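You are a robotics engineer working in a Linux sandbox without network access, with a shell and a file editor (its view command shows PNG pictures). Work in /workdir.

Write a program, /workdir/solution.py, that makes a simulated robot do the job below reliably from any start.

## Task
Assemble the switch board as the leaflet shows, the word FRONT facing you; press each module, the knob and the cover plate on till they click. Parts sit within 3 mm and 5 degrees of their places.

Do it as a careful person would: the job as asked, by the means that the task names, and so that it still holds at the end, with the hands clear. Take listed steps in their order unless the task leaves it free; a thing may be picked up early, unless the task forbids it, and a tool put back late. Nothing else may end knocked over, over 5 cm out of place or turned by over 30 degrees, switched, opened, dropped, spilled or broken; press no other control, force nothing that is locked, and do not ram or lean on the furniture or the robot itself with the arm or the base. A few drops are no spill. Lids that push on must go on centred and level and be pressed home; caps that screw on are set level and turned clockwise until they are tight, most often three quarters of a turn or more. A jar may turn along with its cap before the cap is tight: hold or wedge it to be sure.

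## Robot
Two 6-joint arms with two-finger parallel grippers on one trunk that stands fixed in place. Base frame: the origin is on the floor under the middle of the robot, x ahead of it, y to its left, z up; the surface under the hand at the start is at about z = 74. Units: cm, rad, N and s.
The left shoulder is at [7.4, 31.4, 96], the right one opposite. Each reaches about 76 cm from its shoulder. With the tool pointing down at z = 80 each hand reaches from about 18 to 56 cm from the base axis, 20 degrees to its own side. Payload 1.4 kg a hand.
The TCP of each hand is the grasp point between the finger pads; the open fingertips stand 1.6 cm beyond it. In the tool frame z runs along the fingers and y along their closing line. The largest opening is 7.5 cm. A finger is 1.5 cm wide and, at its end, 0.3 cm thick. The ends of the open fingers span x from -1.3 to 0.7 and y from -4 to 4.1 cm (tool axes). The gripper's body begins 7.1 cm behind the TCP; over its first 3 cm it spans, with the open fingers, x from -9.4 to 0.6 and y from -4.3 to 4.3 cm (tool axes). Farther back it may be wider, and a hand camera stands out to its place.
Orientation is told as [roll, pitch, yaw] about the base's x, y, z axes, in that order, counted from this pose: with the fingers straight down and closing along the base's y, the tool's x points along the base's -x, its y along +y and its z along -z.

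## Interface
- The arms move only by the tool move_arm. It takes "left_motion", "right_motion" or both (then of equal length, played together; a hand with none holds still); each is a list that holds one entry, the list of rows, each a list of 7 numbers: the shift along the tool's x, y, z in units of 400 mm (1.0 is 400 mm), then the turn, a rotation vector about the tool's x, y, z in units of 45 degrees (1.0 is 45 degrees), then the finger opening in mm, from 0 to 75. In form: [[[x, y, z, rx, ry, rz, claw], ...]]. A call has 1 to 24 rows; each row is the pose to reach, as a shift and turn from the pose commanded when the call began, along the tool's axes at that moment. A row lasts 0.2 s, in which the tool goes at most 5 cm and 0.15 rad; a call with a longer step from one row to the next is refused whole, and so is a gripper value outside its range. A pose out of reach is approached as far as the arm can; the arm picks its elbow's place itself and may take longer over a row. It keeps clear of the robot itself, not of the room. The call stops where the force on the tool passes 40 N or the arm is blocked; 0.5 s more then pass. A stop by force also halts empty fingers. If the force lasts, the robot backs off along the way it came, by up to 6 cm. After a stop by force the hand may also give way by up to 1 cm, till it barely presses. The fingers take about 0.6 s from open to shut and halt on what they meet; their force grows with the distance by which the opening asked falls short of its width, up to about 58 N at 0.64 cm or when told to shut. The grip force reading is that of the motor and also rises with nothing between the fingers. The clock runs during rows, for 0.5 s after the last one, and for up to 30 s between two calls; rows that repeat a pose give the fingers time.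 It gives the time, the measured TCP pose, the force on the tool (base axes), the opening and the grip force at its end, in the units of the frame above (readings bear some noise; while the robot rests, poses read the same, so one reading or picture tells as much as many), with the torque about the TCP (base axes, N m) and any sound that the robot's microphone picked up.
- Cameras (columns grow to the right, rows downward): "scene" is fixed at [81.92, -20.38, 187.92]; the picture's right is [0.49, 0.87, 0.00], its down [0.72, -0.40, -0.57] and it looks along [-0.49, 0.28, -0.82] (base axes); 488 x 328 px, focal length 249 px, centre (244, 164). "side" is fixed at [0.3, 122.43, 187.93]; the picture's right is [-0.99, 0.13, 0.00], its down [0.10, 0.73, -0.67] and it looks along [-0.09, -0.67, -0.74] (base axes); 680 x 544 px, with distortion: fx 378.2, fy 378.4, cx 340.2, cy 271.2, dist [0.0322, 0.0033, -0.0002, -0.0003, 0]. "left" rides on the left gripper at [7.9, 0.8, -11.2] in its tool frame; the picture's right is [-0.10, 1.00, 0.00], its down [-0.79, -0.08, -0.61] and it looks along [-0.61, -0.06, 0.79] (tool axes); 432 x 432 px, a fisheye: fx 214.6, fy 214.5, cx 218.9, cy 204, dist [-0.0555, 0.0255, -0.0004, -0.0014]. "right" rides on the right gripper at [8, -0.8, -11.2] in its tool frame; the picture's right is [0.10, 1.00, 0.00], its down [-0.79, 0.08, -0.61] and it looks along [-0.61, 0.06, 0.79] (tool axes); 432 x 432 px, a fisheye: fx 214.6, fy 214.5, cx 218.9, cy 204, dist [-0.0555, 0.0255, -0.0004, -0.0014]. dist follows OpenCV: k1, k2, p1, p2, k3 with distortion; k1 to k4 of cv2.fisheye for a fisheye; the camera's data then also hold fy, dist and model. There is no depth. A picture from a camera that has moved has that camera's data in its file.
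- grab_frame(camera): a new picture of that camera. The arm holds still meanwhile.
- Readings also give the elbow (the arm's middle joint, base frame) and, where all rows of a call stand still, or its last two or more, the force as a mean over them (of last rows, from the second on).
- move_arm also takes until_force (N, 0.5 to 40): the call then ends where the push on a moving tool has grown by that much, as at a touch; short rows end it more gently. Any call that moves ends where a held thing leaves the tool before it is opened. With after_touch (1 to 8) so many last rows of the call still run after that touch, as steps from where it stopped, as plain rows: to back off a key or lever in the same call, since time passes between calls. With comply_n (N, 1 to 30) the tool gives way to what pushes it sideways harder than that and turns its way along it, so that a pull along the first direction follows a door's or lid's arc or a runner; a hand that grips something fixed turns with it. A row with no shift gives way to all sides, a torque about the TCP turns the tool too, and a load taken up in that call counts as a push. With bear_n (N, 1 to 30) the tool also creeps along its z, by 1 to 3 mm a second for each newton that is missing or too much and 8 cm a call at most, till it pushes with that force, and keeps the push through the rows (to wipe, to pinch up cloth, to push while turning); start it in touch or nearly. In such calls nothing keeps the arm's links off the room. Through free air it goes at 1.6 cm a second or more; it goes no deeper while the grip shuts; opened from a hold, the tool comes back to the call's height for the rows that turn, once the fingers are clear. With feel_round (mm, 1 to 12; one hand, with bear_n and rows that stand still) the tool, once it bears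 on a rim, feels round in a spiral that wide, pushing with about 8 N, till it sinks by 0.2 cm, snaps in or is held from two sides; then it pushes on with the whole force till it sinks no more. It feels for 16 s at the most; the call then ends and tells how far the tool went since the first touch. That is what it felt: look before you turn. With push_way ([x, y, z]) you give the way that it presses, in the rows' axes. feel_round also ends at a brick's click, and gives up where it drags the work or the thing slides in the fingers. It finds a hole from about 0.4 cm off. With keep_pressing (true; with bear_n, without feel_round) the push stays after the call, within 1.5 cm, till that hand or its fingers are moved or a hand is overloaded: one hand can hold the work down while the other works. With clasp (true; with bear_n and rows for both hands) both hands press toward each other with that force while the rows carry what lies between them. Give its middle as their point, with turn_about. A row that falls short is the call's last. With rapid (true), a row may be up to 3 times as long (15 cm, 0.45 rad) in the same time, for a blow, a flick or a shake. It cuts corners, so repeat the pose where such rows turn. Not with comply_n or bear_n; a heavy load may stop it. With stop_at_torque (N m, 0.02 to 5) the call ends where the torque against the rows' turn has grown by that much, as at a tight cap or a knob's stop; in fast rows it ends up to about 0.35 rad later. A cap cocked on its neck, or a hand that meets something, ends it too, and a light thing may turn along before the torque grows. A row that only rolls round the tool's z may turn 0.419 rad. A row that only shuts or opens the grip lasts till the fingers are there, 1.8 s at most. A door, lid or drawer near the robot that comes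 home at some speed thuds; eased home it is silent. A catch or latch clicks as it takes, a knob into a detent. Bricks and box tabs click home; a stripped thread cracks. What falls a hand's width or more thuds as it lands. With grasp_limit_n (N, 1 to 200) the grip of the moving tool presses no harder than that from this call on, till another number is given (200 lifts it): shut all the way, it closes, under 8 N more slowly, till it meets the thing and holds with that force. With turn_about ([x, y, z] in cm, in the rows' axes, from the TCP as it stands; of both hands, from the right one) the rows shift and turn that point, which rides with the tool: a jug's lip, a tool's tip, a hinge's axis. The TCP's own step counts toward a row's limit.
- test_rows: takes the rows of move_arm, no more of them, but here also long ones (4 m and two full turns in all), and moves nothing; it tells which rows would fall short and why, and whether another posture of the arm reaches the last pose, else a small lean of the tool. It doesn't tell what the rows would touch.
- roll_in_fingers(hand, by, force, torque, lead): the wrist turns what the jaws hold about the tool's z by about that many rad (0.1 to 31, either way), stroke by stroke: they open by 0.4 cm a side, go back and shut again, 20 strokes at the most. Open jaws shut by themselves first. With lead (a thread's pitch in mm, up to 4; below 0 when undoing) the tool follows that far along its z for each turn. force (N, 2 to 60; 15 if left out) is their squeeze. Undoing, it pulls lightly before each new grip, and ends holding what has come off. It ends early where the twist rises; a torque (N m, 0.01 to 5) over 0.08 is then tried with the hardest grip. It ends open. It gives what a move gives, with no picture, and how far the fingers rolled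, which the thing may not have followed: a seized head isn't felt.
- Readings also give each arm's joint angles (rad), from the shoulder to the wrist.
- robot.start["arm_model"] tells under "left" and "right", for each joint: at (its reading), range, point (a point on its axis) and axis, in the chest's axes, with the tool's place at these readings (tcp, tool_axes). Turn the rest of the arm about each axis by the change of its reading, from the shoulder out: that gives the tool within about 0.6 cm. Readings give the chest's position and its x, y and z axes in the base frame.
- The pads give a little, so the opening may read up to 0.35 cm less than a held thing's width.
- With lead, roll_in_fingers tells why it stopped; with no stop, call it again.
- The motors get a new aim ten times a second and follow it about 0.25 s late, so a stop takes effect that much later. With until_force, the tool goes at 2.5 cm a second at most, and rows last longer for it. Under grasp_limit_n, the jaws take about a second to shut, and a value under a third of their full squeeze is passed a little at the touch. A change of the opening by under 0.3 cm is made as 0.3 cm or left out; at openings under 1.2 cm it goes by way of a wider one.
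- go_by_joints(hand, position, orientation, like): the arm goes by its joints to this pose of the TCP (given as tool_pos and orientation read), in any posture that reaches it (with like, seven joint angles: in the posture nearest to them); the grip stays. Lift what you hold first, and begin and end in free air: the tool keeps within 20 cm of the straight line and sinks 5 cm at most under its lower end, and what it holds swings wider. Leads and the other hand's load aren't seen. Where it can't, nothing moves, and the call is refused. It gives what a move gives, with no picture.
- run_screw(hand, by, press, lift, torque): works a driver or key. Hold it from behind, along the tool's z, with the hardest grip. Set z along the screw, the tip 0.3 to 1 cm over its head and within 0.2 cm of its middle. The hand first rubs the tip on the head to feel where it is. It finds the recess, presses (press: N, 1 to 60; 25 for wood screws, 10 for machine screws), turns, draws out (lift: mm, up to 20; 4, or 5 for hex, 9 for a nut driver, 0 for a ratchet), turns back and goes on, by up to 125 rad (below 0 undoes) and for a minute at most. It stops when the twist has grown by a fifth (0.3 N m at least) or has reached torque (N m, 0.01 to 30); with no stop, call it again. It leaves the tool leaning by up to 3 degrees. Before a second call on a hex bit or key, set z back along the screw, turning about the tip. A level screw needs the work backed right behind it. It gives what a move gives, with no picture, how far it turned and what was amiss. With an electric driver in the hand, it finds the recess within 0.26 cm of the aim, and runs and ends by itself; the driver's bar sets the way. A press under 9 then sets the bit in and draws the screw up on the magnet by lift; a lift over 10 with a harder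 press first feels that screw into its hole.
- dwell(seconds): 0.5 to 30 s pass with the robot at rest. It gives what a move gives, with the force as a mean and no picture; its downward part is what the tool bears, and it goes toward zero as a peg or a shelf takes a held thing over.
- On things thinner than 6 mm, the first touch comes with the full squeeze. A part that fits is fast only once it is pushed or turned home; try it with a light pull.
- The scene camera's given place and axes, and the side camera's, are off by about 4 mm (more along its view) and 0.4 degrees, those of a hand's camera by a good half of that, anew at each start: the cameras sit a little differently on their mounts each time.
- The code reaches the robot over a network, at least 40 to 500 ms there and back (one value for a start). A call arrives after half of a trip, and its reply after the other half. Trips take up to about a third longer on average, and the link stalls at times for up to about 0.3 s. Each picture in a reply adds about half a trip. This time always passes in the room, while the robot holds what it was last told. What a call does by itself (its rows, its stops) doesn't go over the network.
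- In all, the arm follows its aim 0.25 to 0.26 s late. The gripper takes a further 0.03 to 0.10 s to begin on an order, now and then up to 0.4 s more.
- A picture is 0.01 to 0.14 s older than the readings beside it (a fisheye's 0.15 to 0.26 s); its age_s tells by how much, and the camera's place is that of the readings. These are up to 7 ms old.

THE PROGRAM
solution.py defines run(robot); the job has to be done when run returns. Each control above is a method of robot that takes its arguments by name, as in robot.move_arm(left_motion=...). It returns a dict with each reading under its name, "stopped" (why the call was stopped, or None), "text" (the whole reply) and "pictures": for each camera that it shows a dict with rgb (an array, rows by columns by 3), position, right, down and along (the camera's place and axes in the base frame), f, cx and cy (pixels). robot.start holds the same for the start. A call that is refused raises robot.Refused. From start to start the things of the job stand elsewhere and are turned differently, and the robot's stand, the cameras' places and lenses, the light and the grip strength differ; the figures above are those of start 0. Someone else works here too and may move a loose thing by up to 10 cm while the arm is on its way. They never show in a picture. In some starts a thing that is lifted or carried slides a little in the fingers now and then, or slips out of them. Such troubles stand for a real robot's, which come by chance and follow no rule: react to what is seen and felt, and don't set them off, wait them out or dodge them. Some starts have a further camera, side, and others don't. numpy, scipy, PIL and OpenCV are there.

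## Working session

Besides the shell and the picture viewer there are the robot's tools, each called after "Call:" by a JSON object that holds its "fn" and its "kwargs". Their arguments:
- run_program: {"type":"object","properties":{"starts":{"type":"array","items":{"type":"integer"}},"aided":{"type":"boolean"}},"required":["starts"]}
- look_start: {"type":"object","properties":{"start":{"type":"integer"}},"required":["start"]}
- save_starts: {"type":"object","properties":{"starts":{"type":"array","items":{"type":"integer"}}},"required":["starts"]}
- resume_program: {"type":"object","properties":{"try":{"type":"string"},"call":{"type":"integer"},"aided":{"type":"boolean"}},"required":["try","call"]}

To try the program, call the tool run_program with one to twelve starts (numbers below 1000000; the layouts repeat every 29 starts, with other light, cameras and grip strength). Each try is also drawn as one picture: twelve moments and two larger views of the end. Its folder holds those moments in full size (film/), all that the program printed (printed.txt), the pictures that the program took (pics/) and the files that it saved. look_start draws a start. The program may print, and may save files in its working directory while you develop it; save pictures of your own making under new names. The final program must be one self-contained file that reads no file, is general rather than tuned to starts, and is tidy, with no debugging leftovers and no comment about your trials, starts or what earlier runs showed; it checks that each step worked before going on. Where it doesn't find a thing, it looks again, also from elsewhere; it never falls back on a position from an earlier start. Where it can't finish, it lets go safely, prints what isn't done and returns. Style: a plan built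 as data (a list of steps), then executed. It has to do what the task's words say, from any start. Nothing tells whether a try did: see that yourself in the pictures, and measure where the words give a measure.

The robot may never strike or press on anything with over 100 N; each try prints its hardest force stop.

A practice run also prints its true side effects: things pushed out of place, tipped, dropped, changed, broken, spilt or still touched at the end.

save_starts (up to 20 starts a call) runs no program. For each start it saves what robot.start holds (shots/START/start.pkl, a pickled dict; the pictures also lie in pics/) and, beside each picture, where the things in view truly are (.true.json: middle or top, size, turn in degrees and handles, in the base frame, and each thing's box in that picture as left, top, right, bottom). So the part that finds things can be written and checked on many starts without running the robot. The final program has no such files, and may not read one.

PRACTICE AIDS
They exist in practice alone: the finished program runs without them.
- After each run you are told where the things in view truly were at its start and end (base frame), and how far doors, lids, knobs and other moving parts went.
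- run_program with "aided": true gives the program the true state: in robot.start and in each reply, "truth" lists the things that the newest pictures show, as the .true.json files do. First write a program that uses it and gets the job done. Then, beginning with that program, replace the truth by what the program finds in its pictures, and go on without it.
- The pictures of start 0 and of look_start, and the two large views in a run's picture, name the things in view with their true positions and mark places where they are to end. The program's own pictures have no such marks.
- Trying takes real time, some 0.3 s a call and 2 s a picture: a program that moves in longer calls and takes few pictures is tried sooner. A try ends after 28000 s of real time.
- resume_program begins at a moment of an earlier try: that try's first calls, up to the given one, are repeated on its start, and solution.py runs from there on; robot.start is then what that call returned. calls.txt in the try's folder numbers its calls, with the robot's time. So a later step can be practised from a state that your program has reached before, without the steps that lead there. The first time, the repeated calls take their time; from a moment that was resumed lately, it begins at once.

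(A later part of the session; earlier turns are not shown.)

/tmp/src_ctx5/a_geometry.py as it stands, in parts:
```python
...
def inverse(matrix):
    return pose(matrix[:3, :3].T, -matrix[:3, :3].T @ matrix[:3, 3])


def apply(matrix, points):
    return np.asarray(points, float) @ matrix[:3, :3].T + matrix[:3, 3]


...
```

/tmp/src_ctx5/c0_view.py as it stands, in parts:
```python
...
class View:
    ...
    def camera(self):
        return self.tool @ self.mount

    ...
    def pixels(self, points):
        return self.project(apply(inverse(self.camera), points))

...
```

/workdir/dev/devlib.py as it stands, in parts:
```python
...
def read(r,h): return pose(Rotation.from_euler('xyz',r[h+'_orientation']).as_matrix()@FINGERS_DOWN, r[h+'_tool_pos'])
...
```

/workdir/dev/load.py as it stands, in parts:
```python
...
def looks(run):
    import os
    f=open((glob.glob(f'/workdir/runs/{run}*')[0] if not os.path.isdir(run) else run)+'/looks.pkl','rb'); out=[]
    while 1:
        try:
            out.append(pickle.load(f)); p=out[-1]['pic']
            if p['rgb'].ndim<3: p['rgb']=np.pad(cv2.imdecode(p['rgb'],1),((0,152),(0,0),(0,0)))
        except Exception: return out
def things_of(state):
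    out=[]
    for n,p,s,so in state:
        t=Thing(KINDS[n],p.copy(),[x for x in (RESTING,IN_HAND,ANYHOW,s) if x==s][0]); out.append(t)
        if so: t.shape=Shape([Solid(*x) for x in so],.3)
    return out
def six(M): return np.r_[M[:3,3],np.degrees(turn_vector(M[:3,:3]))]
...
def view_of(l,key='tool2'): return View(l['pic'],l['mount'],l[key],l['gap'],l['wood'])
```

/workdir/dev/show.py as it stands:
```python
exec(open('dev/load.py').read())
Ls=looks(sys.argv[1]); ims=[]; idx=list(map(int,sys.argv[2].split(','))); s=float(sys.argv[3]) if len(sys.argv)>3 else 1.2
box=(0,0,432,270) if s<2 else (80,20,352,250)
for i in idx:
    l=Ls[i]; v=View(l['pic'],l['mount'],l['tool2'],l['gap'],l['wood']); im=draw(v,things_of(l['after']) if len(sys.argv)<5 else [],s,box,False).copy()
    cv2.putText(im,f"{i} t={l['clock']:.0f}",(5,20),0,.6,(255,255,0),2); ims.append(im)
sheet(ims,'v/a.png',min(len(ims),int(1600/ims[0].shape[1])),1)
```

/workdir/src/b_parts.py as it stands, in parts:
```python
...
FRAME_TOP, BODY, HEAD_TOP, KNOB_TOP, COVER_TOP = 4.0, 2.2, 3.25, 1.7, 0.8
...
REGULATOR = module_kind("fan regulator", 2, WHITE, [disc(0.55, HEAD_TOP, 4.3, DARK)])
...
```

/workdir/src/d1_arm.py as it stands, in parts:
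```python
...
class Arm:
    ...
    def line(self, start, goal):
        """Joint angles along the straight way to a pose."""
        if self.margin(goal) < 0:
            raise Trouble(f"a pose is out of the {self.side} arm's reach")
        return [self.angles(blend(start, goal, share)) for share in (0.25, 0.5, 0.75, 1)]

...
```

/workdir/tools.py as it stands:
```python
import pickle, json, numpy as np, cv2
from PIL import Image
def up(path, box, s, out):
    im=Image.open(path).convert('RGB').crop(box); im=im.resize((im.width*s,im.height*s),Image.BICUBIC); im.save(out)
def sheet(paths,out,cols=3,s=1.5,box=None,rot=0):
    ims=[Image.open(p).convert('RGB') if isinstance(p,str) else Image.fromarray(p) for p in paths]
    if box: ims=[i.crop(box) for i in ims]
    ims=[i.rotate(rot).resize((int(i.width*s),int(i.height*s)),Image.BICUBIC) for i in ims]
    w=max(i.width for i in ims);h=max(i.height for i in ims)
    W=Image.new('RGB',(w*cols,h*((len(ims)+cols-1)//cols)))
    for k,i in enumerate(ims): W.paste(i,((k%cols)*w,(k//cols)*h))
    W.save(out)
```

View /workdir/v/a.png

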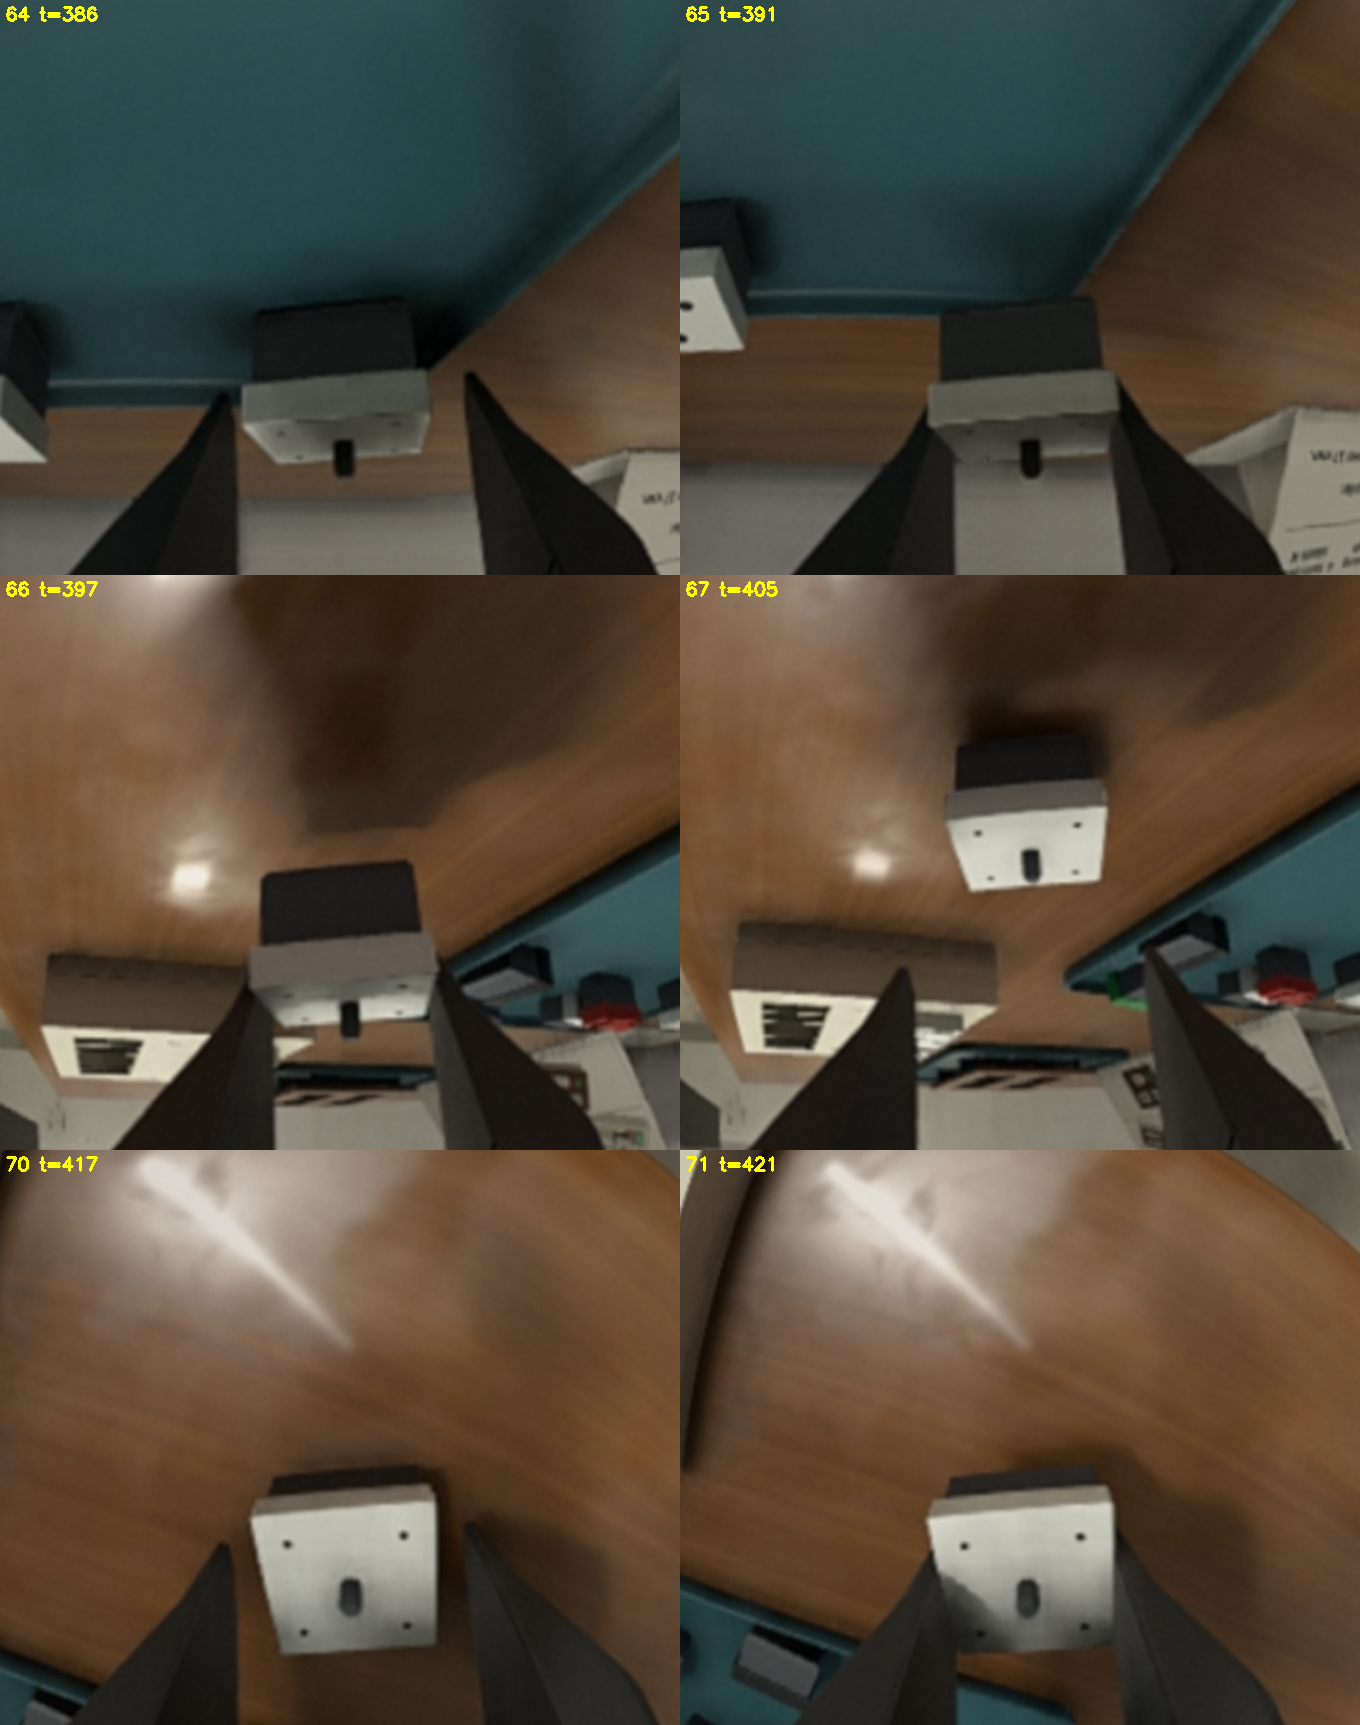

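```bash
cd /workdir && cat > dev/gaps.py <<'E'
exec(open('dev/load.py').read())
for run in sorted(glob.glob('/workdir/runs/033*')+glob.glob('/workdir/runs/025*')):
    Ls=looks(run); seq=[]; cur=None
    for l in Ls:
        n=l['before'][l['held']][0] if l['held'] is not None else None
        if n!=cur: seq.append([n,[]]); cur=n
        seq[-1][1].append(l['gap'])
    print(run[-12:])
    for n,g in seq:
        if n and 'regul' in n: print('   ',n[:6],g)
    print('    others', [ (n[:1],round(float(np.median(g)),3)) for n,g in seq if n and 4.2<g[0]<4.6 and 'regul' not in n])
E
python3 dev/gaps.py
```

```text
Traceback (most recent call last):
  File "/workdir/dev/gaps.py", line 7, in <module>
    seq[-1][1].append(l['gap'])
    ~~~^^^^
IndexError: list index out of range
```

```bash
cd /workdir && sed -i 's/cur=None/cur=0/' dev/gaps.py && python3 dev/gaps.py
```

```text
025_start118
    fan re [4.35, 4.35]
    fan re [4.41, 4.41, 4.41, 4.41, 4.41]
    others [('w', 4.41), ('w', 4.41), ('w', 4.41), ('b', 4.41), ('b', 4.41), ('w', 4.41), ('w', 4.41), ('p', 4.41), ('p', 4.41), ('p', 4.41), ('r', 4.41), ('r', 4.41), ('r', 4.41), ('o', 4.35), ('o', 4.41), ('w', 4.41), ('w', 4.41), ('w', 4.41), ('b', 4.41), ('b', 4.41)]
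025_start122
    fan re [4.33, 4.33]
    fan re [4.41, 4.41, 4.41, 4.41, 4.41]
    others [('w', 4.41), ('w', 4.41), ('b', 4.45), ('w', 4.41), ('w', 4.41), ('w', 4.41), ('p', 4.45), ('p', 4.41), ('r', 4.41), ('r', 4.41), ('r', 4.41), ('o', 4.37), ('o', 4.41), ('w', 4.41), ('w', 4.41), ('b', 4.41), ('b', 4.41)]
025_start138
    fan re [4.35, 4.35]
    fan re [4.42, 4.42, 4.42, 4.42, 4.42]
    others [('w', 4.4), ('w', 4.41), ('w', 4.41), ('w', 4.41), ('b', 4.42), ('b', 4.4), ('w', 4.41), ('w', 4.4), ('o', 4.35), ('p', 4.415), ('p', 4.4), ('r', 4.42), ('r', 4.42), ('r', 4.4), ('o', 4.4), ('w', 4.42), ('w', 4.41), ('b', 4.41), ('b', 4.4)]
025_start146
    fan re [4.33, 4.33]
    fan re [4.41, 4.41, 4.41, 4.41, 4.41]
    others [('w', 4.41), ('w', 4.41), ('b', 4.41), ('b', 4.45), ('b', 4.41), ('w', 4.41), ('w', 4.41), ('p', 4.41), ('r', 4.41), ('o', 4.33), ('o', 4.41), ('w', 4.41), ('w', 4.41), ('b', 4.41), ('b', 4.41)]
033_start210
    fan re [4.34, 4.34]
    fan re [4.42, 4.42, 4.42, 4.42, 4.42]
    others [('w', 4.42), ('w', 4.39), ('w', 4.42), ('w', 4.39), ('w', 4.42), ('w', 4.42), ('b', 4.42), ('b', 4.42), ('b', 4.42), ('w', 4.42), ('w', 4.42), ('w', 4.42), ('p', 4.42), ('p', 4.42), ('r', 4.42), ('o', 4.34), ('o', 4.42), ('w', 4.42), ('w', 4.39), ('b', 4.42), ('b', 4.42), ('b', 4.42)]
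033_start211
    fan re [4.36, 4.36]
    fan re [4.42, 4.42, 4.42, 4.42, 4.42]
    others [('w', 4.4), ('w', 4.4), ('w', 4.4), ('w', 4.42), ('b', 4.42), ('w', 4.42), ('w', 4.4), ('p', 4.4), ('p', 4.42), ('p', 4.4), ('r', 4.4), ('r', 4.4), ('r', 4.4), ('o', 4.36), ('o', 4.42), ('w', 4.4), ('b', 4.4), ('b', 4.4)]
033_start212
    fan re [4.41, 4.41]
    fan re [4.37, 4.37, 4.37, 4.37, 4.37]
    fan re [4.45, 4.45, 4.45, 4.45, 4.45]
    fan re [4.37, 4.37, 4.37, 4.37, 4.37, 4.37, 4.37, 4.37, 4.37]
    others [('w', 4.41), ('w', 4.41), ('b', 4.41), ('w', 4.45), ('w', 4.41)]
033_start213
    fan re [4.41, 4.41]
    fan re [4.38, 4.38, 4.38, 4.38, 4.38, 4.38, 4.38, 4.38, 4.38, 4.38, 4.38, 4.38, 4.38, 4.38]
    others [('w', 4.41), ('w', 4.41), ('w', 4.41), ('w', 4.41), ('b', 4.41), ('w', 4.44), ('w', 4.41), ('w', 4.41)]
033_start214
    fan re [4.35, 4.35]
    fan re [4.41, 4.41, 4.41, 4.41, 4.41]
    others [('w', 4.4), ('w', 4.4), ('b', 4.41), ('b', 4.42), ('b', 4.41), ('w', 4.41), ('w', 4.41), ('p', 4.4), ('r', 4.41), ('o', 4.34), ('o', 4.41), ('w', 4.4), ('w', 4.41), ('b', 4.41), ('b', 4.4)]
033_start215
    fan re [4.41, 4.41]
    fan re [4.37, 4.37, 4.37, 4.37, 4.37]
    fan re [4.41, 4.41, 4.41, 4.41, 4.41]
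    fan re [4.35, 4.35, 4.35, 4.35, 4.35, 4.35, 4.35, 4.35, 4.35, 4.35, 4.35, 4.35, 4.35, 4.35, 4.35]
    others [('w', 4.41), ('w', 4.41), ('w', 4.41), ('w', 4.41), ('b', 4.41), ('b', 4.41), ('w', 4.41), ('w', 4.41), ('w', 4.41)]
```

```bash
cd /workdir && cat src/c1_fit.py && cat > dev/reg2.py <<'E'
exec(open('dev/load.py').read())
ims=[]
for run in ('033_start212','033_start213','033_start215','033_start214','033_start210','033_start211'):
    Ls=looks(run); c=[i for i,l in enumerate(Ls) if l['held'] is not None and 'regul' in l['before'][l['held']][0]]
    for i in (c[1],):
        l=Ls[i]; v=view_of(l); t=[t for t in things_of(l['after']) if t.kind is REGULATOR][0]
        cam=apply(inverse(t.pose),v.camera[:3,3]); ax=np.abs(cam[:2]).argmax(); s=np.sign(cam[ax]); n=np.eye(3)[ax]*s; r=np.cross(Z,n)
        u,w=np.meshgrid(np.linspace(-2.75,2.75,551),np.linspace(4,-0.5,451))
        G=u[...,None]*r+w[...,None]*Z+n*np.where(w>BODY,2.24,2.0)[...,None]
        px=v.pixels(apply(t.pose,G)).astype(np.float32); im=cv2.remap(v.rgb,px[...,0],px[...,1],cv2.INTER_CUBIC).copy()
        im=(255*(im/255.)**.6).astype(np.uint8)
        for x in (-2.25,-2,2,2.25): cv2.line(im,(int(275+100*x),0),(int(275+100*x),450),(0,255,0),1)
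        cv2.putText(im,f'{run[-3:]} #{i} gap {l["gap"]}',(2,14),0,.5,(255,255,0),1); ims.append(im)
sheet(ims,'v/a.png',3,1)
E
python3 dev/reg2.py
```

```text
# ---------------------------------------------------------------- laying the things' edges on a picture

Edges = namedtuple("Edges", "owner points pixels normals before after")


def visible_edges(view, things, others=()):
    """The edge points of things that the picture should show, with the paints on their two sides."""
    owner = np.concatenate([np.full(len(thing.shape.points), number) for number, thing in enumerate(things)])
    points = np.vstack([thing.shape.points for thing in things])
    poses = [inverse(view.camera) @ thing.pose for thing in things]
    seen = np.vstack([apply(place, thing.shape.points) for place, thing in zip(poses, things)])
    tangents = np.vstack([thing.shape.tangents @ place[:3, :3].T for place, thing in zip(poses, things)])
    pixels = view.project(seen)
    keep = view.shows(pixels) & (np.linalg.norm(seen, axis=1) < SIGHT)
    owner, points, seen, tangents, pixels = (column[keep] for column in (owner, points, seen, tangents, pixels))
    normals = unit(view.project(seen + 0.01 * tangents) - pixels)[:, ::-1] * (1, -1)
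    rays = np.vstack([unit(seen), view.rays(pixels - 1.3 * normals), view.rays(pixels + 1.3 * normals)])
    distance, who, paint, face = (column.reshape(3, -1) for column in view.cast([*things, *others], rays))
    crease = (face[1] != face[2]) & (paint[1] <= DARK)
    keep = (distance[0] > np.linalg.norm(seen, axis=1) - 0.06) & ((paint[1] != paint[2]) | crease)
    keep &= (who[1] == owner) | (who[2] == owner)
    return Edges(*(column[keep] for column in (owner, points, pixels, normals, paint[1], paint[2])))


def find_edges(view, edges, reach):
    """Across each edge, the offset of the likeliest step in the picture, and how well it fits the paints."""
    offsets = np.arange(-reach - 0.5, reach + 0.51, 0.5)
    line = edges.pixels[:, None] + edges.normals[:, None] * offsets[:, None]
    across, along = edges.normals[:, None], (edges.normals[:, ::-1] * (1, -1))[:, None]
    near, far = (sum(sample(view.image, line + side * across + shift * along) for shift in (-1.2, 0, 1.2)) / 3
                 for side in (-1, 1))
    contrast = np.linalg.norm(far - near, axis=2)
    worth = contrast / (contrast + 3 + 0.05 * (near + far).mean(2)) * np.exp(-0.5 * (offsets / reach) ** 2)
    for side, paint in ((-1, edges.before), (1, edges.after)):
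        odds = [view.odds[(*view.indices(line + side * step * across), paint[:, None])] for step in (2, 3.2)]
        worth *= (0.1 + np.maximum(odds[0], 0.8 * odds[1])) ** 0.7
    worth = (worth * view.free[view.indices(line)])[:, 1:-1]
    worth *= (contrast[:, 1:-1] >= contrast[:, :-2]) & (contrast[:, 1:-1] > contrast[:, 2:])
    best, index = worth.argmax(1), np.arange(len(line))
    left, peak, right = (contrast[index, best + step] for step in range(3))
    between = np.clip(0.5 * (left - right) / np.minimum(left - 2 * peak + right, -1e-6), -1, 1)
    return offsets[best + 1] + 0.5 * between, worth[index, best]


def fit(view, things, hand_spread, reaches, others=()):
    """Move the hand and the things till the edges match; returns how unsure the hand's pose is then."""
    expected_tool, expected = view.tool, [thing.pose for thing in things]
    size = 6 * (len(things) + 1)
    for reach in reaches:
        edges = visible_edges(view, things, others)
        if not len(edges.owner):
            return hand_spread
        offsets, worth = find_edges(view, edges, reach)
        targets, scale = edges.pixels + edges.normals * offsets[:, None], max(0.6, reach / 4)
        for _ in range(2):
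            poses, to_camera = np.array([thing.pose for thing in things])[edges.owner], inverse(view.camera)
            points = np.einsum("nij,nj->ni", poses[:, :3, :3], edges.points) + poses[:, :3, 3]
            seen = view.project(apply(to_camera, points) + np.vstack([0 * X, 1e-3 * to_camera[:3, :3].T])[:, None])
            slope = ((seen[1:] - seen[0]) * edges.normals).sum(2).T * 1e3
            miss = ((targets - seen[0]) * edges.normals).sum(1)
            weight = 0.5 * worth / (1 + (miss / scale) ** 2) ** 2 / scale ** 2
            loose = np.array([thing.slack is not IN_HAND for thing in things])[edges.owner]
            rows = np.zeros((len(miss), len(things) + 1, 6))
            rows[:, 0] = -np.c_[slope, np.cross(points - view.tool[:3, 3], slope)] * loose[:, None]
            rows[np.arange(len(miss)), edges.owner + 1] = np.c_[slope, np.cross(points - poses[:, :3, 3], slope)]
            rows = rows.reshape(-1, size)
            priors = block_diag(np.linalg.inv(hand_spread), *(stiffness(thing, view, reach) for thing in things))
            drift = np.concatenate([difference(view.tool, expected_tool),
                                    *(difference(thing.pose, place) for thing, place in zip(things, expected))])
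            normal = rows.T @ (rows * weight[:, None]) + priors
            step = np.linalg.solve(normal, rows.T @ (weight * miss) - priors @ drift).reshape(-1, 6)
            moved = nudged(view.tool, step[0])
            carried, view.tool = moved @ inverse(view.tool), moved
            for number, thing in enumerate(things):
                thing.pose = nudged(thing.pose, step[number + 1])
                if thing.slack is IN_HAND:
                    thing.pose, expected[number] = carried @ thing.pose, carried @ expected[number]
    return np.linalg.inv(normal)[:6, :6]


def stiffness(thing, view, reach):
    """How firmly a thing keeps its pose; in the wide first rounds the scene moves as one."""
    if thing.slack is IN_HAND:
        at_pads = np.kron(np.eye(2), view.tool[:3, :3].T)
        at_pads[:3, 3:] = np.cross(apply(view.tool, PADS) - thing.pose[:3, 3], view.tool[:3, :3].T)
        return at_pads.T / np.square(thing.slack) @ at_pads
    together = thing.slack is RESTING and reach > 8
    return np.diag(1 / np.square(np.minimum(thing.slack, (0.06, 0.06, 1, 1, 1, 0.015)) if together else thing.slack))
```

View /workdir/v/a.png

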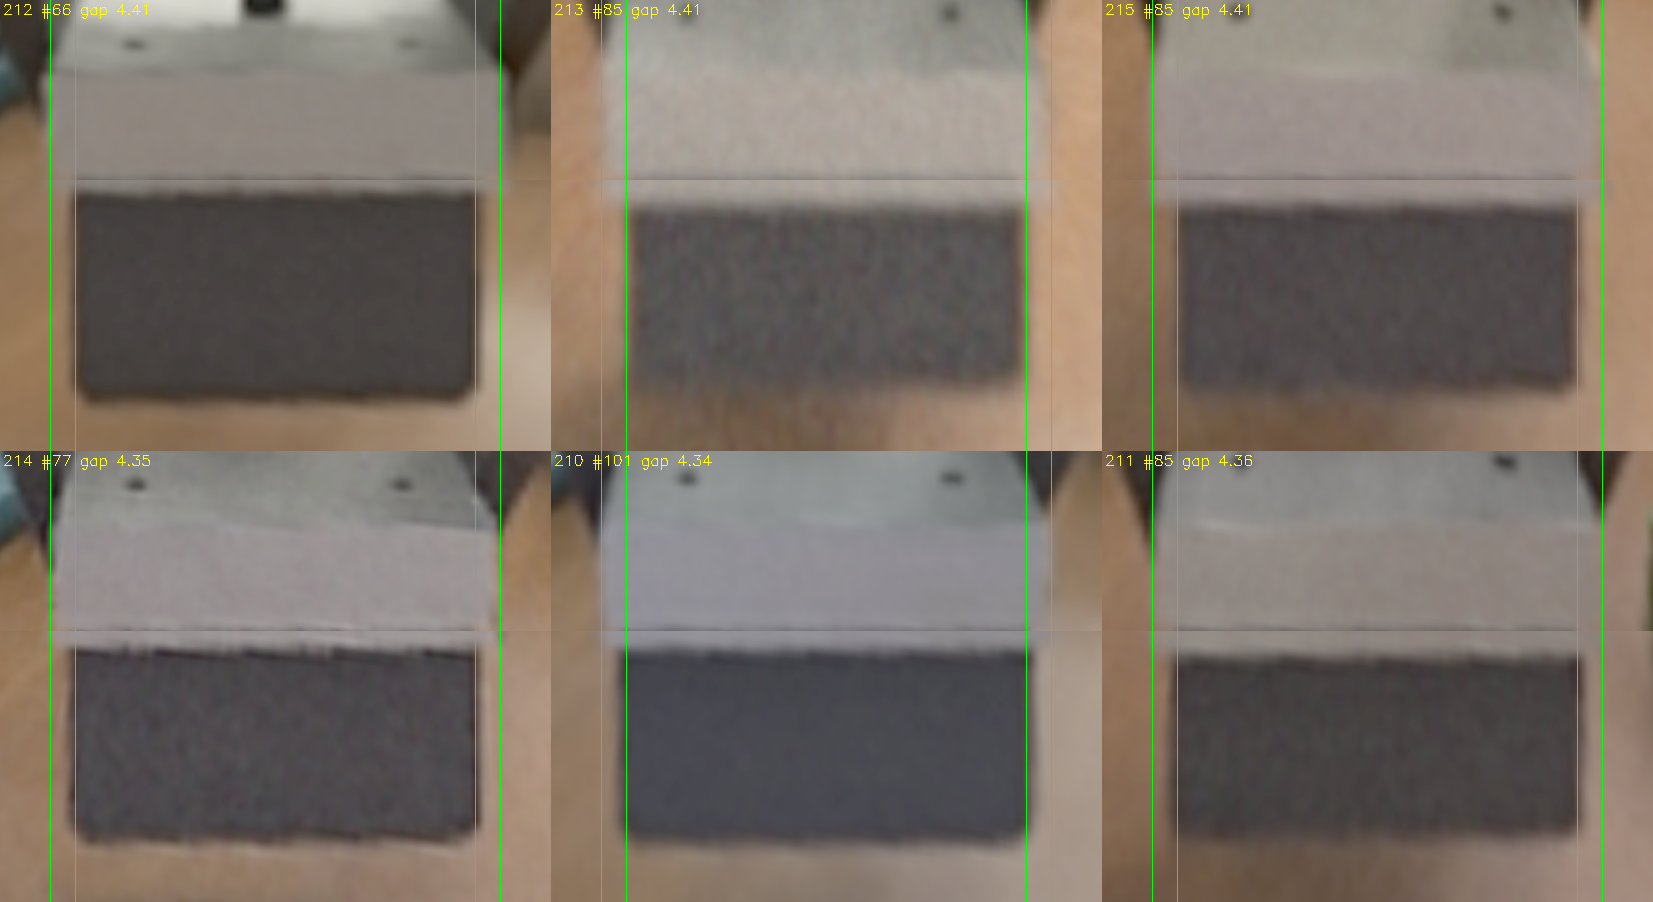

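```bash
cd /workdir && grep -n -E "^ *5[3-7][0-9] " runs/033_start215/log.txt | cut -c1-330; grep -E "^ *(28[0-9]|29[0-9]|30[0-2])\b" runs/033_start215/calls.txt | cut -c1-260
```

```text
50: 537    off#94 [0.27 0.01 1.81 1.59 0.88 0.01]
51: 544    off#94 [ 0.26  0.07  1.81  1.66  0.92 -0.1 ]
52: 565 press 0 9 [ -2.19   2.32 -10.82 -10.62  -4.12   0.9 ]
53: 569 TROUBLE the fan regulator did not click
54: 569 RECOVER #96 call 302
55: 572    call 303 None ['left hand out of reach, approached as far as the arm can: row 11 (row 11: joint 4 at its end (1 is at the shoulder); short by 1.3 cm and 0.017 rad)'] [-1.0, 3.0, -3.9]
56: 572 TROUBLE the left arm was stopped short
57: 572    off#95 [ 0.16 -0.36  1.26  2.78 -0.71 -2.27]
58: 579    off#96 [ 0.16 -0.15  1.18  5.02  0.57 -1.71]
280 528.6 s grab_frame
281 530.4 s move_arm
282 530.5 s grab_frame
283 536.1 s move_arm
284 537.4 s move_arm
285 537.5 s grab_frame
286 538.8 s move_arm
287 540.4 s move_arm
288 542.3 s move_arm
289 543.9 s move_arm
290 547.3 s move_arm
291 549.2 s move_arm
292 550.8 s move_arm
293 552.2 s move_arm
294 553.7 s move_arm
295 555.1 s move_arm
296 556.5 s move_arm
297 558.0 s move_arm
298 559.9 s move_arm
299 561.4 s move_arm
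300 565.0 s move_arm
301 568.9 s move_arm
302 569.0 s grab_frame
```

```bash
cd /workdir && ls runs/033_start215/film; cat dev/resume.py dev/x3.py; python3 dev/show.py 033_start215 94,95,96,106,107,108 1.2; python3 - <<'E'
import os; os.chdir('/workdir')
exec(open('dev/load.py').read())
Ls=looks('033_start215')
for i in (94,95,96): print(i,Ls[i]['call'],six(Ls[i]['reading']),six(Ls[i]['tool']),six(Ls[i]['tool2']))
E
```

```text
00_0s.png
01_46s.png
02_71s.png
03_111s.png
04_150s.png
05_214s.png
06_268s.png
07_376s.png
08_468s.png
09_648s.png
10_758s.png
11_879s.png

def restore(robot,run_name,index):
    """Bench as it was after look #index of an earlier run."""
    import glob,copy
    f=open(glob.glob(f'/workdir/runs/{run_name}*')[0]+'/looks.pkl','rb'); Ls=[]
    while len(Ls)<=index: Ls.append(pickle.load(f))
    now=robot.start; robot.start=pickle.load(open('/workdir/shots/1/start.pkl','rb'))
    B=Bench(robot,[s.kind for s in PLAN]); robot.start=now
    K={k.name:k for k in [*PARTS,*TRAYS,FRAME,COVER]}
    for arm in (B.left,B.right):
        l=([l for l in Ls if l['side']==arm.side] or [None])[-1]
        if l is None: arm.reply=now; arm.aim=arm.reading; continue
        arm.reply=now; arm.aim=arm.reading; arm.given_mount=l.get('given',l['mount']); arm.asides=[(arm.given_mount-l['mount'])[1,3]]; arm.wood=l['wood']; arm.errors=l['errors']; arm.errors_spread=l['spread']; arm.opening=arm.gap if arm.gap<7.2 else 7.5
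    l=Ls[-1]; B.busy=getattr(B,l['side'])
    B.busy.local_error=None; B.busy.local_error=inverse(B.busy.tool)@l['tool2']
    for n,p,s,so in l['after']:
        t=Thing(K[n],p.copy(),[x for x in (RESTING,IN_HAND,ANYHOW,s) if x==s][0]); B.things.append(t)
        if so: t.shape=B.board_shape=Shape([Solid(*x) for x in so],.35)
        if t.slack is IN_HAND: B.held=t; B.in_hand=inverse(l['tool2'])@p; B.busy.opening=0
    B.expected=Counter({K[n]:c for n,c in l['expected'].items()})
    return B

RUN,LOOK,STEP,DROPS=open('/workdir/dev/which').read().split()
DROPS=[tuple(map(float,d.split(':'))) for d in DROPS.split(',')]
def run(robot):
    robot=Spy(robot); B=restore(robot,RUN,int(LOOK)); first,last=map(int,STEP.split('-'))
    for s in PLAN[1:first]:
        if s.kind is KNOB and B.known(KNOB): B.mount(B.known(KNOB)[0],s.place)
    for arm in (B.left,B.right): arm.aim_is_sure=False
    global hover
    real=hover
    def hover(bench,arm,place):
        real(bench,arm,place)
        if DROPS:
            d=DROPS.pop(0)
            if d[2]>-5:
                arm.move(shifted(arm.tool,d)); w=arm.gap; log('DROP',d); arm.set_fingers(w+1.5); arm.rise(1); arm.set_fingers(0); bench.look(arm)
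    for s in PLAN[first:last+1]: log('RESULT',carry_out(B,s))
    B.park(B.busy)
94 285 [ 34.02   0.66  81.08 125.91 127.26   6.21] [  35.1     1.84   81.13 -126.04 -125.68   -6.84] [  35.03    1.81   81.24 -125.82 -125.64   -7.09]
95 302 [ 35.97  -2.04 105.51 110.78 108.1   10.82] [ 37.25  -1.05 105.14 113.7  109.13  12.35] [ 37.19  -0.97 105.12 113.56 109.48  12.17]
96 306 [ 34.43   0.72  85.18 124.26 124.63  -0.55] [ 35.41   1.82  85.2  127.1  126.04   0.06] [ 35.39   1.81  85.16 127.17 125.91  -0.07]
```

View /workdir/v/a.png

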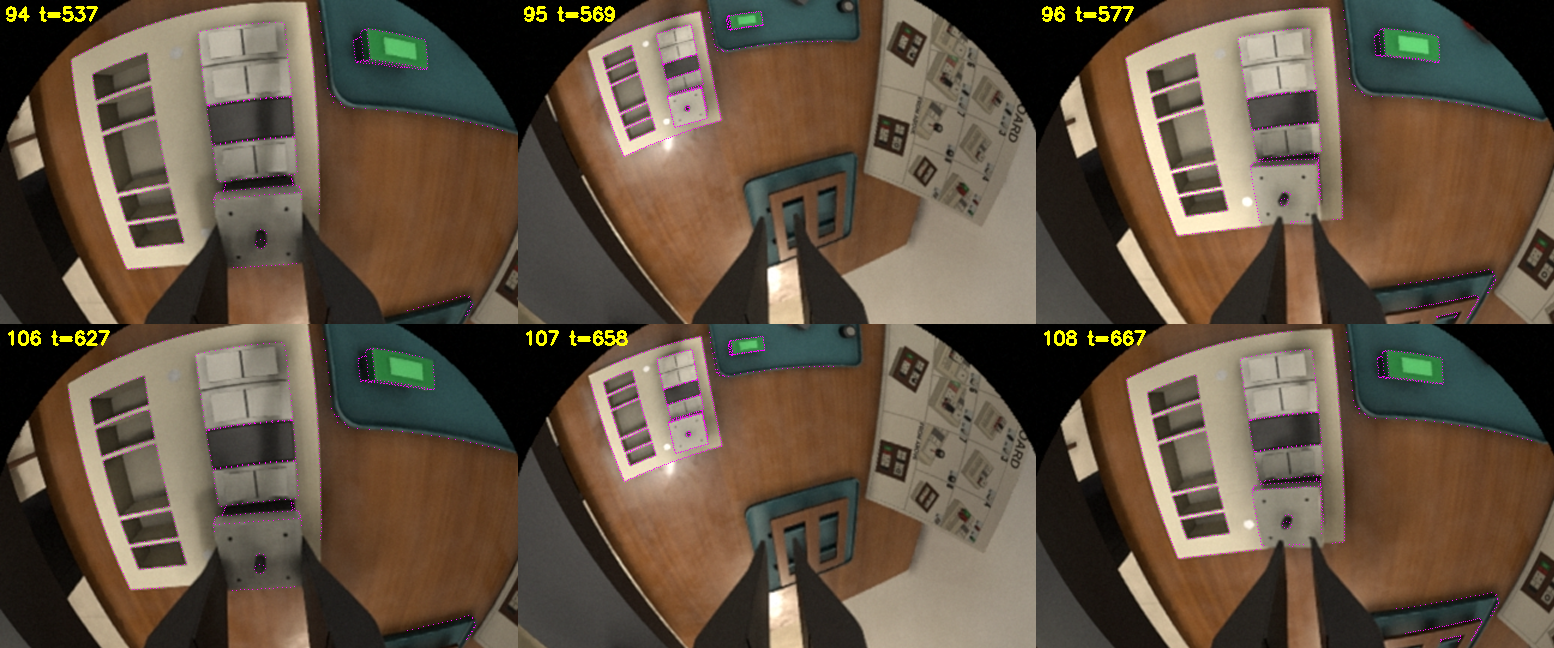

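```bash
cd /workdir && cat src/a_geometry.py | sed -n 1,100p; cat dev/ed.py; cat mk.sh
```

```text
import cmath
import contextlib
import functools
import itertools
import math
import re
from collections import Counter, namedtuple
from dataclasses import dataclass

import cv2
import numpy as np
from scipy.linalg import block_diag
from scipy.spatial.transform import Rotation

# ---------------------------------------------------------------- geometry (cm, degrees)

X, Y, Z = np.eye(3)
FINGERS_DOWN = np.diag([-1.0, 1.0, -1.0])


def turn(vector):
    """The rotation matrix of a rotation vector (rad)."""
    return cv2.Rodrigues(np.asarray(vector, float))[0]


def turn_vector(rotation):
    sine = 0.5 * (rotation - rotation.T)[[2, 0, 1], [1, 2, 0]]
    angle = math.atan2(np.linalg.norm(sine), (np.trace(rotation) - 1) / 2)
    return sine / np.sinc(angle / math.pi) if angle < 3 else Rotation.from_matrix(rotation).as_rotvec()


def square(matrix):
    """The rotation nearest to a matrix."""
    left, _, right = np.linalg.svd(matrix)
    return left @ right


def about(axis, degrees):
    return turn(np.asarray(axis) * math.radians(degrees))


def pose(rotation=None, place=(0, 0, 0)):
    matrix = np.eye(4)
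    if rotation is not None:
        matrix[:3, :3] = rotation
    matrix[:3, 3] = place
    return matrix


def inverse(matrix):
    return pose(matrix[:3, :3].T, -matrix[:3, :3].T @ matrix[:3, 3])


def apply(matrix, points):
    return np.asarray(points, float) @ matrix[:3, :3].T + matrix[:3, 3]


def shifted(matrix, shift):
    return pose(matrix[:3, :3], matrix[:3, 3] + shift)


def turned(matrix, rotation, pivot):
    """A pose after a rotation about a point."""
    return pose(rotation @ matrix[:3, :3], pivot + rotation @ (matrix[:3, 3] - pivot))


def difference(a, b):
    """The shift and the turn (rad) that lead from pose b to pose a."""
    return np.r_[a[:3, 3] - b[:3, 3], turn_vector(a[:3, :3] @ b[:3, :3].T)]


def nudged(matrix, change):
    return pose(square(turn(change[3:]) @ matrix[:3, :3]), matrix[:3, 3] + change[:3])


def blend(a, b, share):
    return nudged(a, share * difference(b, a))


def apart(a, b):
    """Distance and angle between two poses."""
    change = difference(a, b)
    return float(np.linalg.norm(change[:3])), math.degrees(np.linalg.norm(change[3:]))


def heading(vector):
    return math.degrees(math.atan2(vector[1], vector[0]))


def wrap(degrees, period=360):
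    return (degrees + period / 2) % period - period / 2


def unit(vectors):
    return vectors / np.maximum(np.linalg.norm(vectors, axis=-1, keepdims=True), 1e-9)


def reach2d(a, b):
    return math.hypot(a[0] - b[0], a[1] - b[1])

def sub(name,old,new,count=1):
    import glob
    f=glob.glob(f'/workdir/src/{name}*.py')[0] if '/' not in name else '/workdir/'+name
    s=open(f).read(); assert old in s,(name,old[:60]); open(f,'w').write(s.replace(old,new) if count==0 else s.replace(old,new,count))
def cut(name,start,end,new):
    import glob
    f=glob.glob(f'/workdir/src/{name}*.py')[0] if '/' not in name else '/workdir/'+name
    s=open(f).read(); a=s.index(start); b=s.index(end,a) if end else len(s); open(f,'w').write(s[:a]+new+s[b:])
#!/bin/sh
cd /workdir; cat src/*.py > solution.py; for f in "$@"; do cat dev/$f.py >> solution.py; done
```

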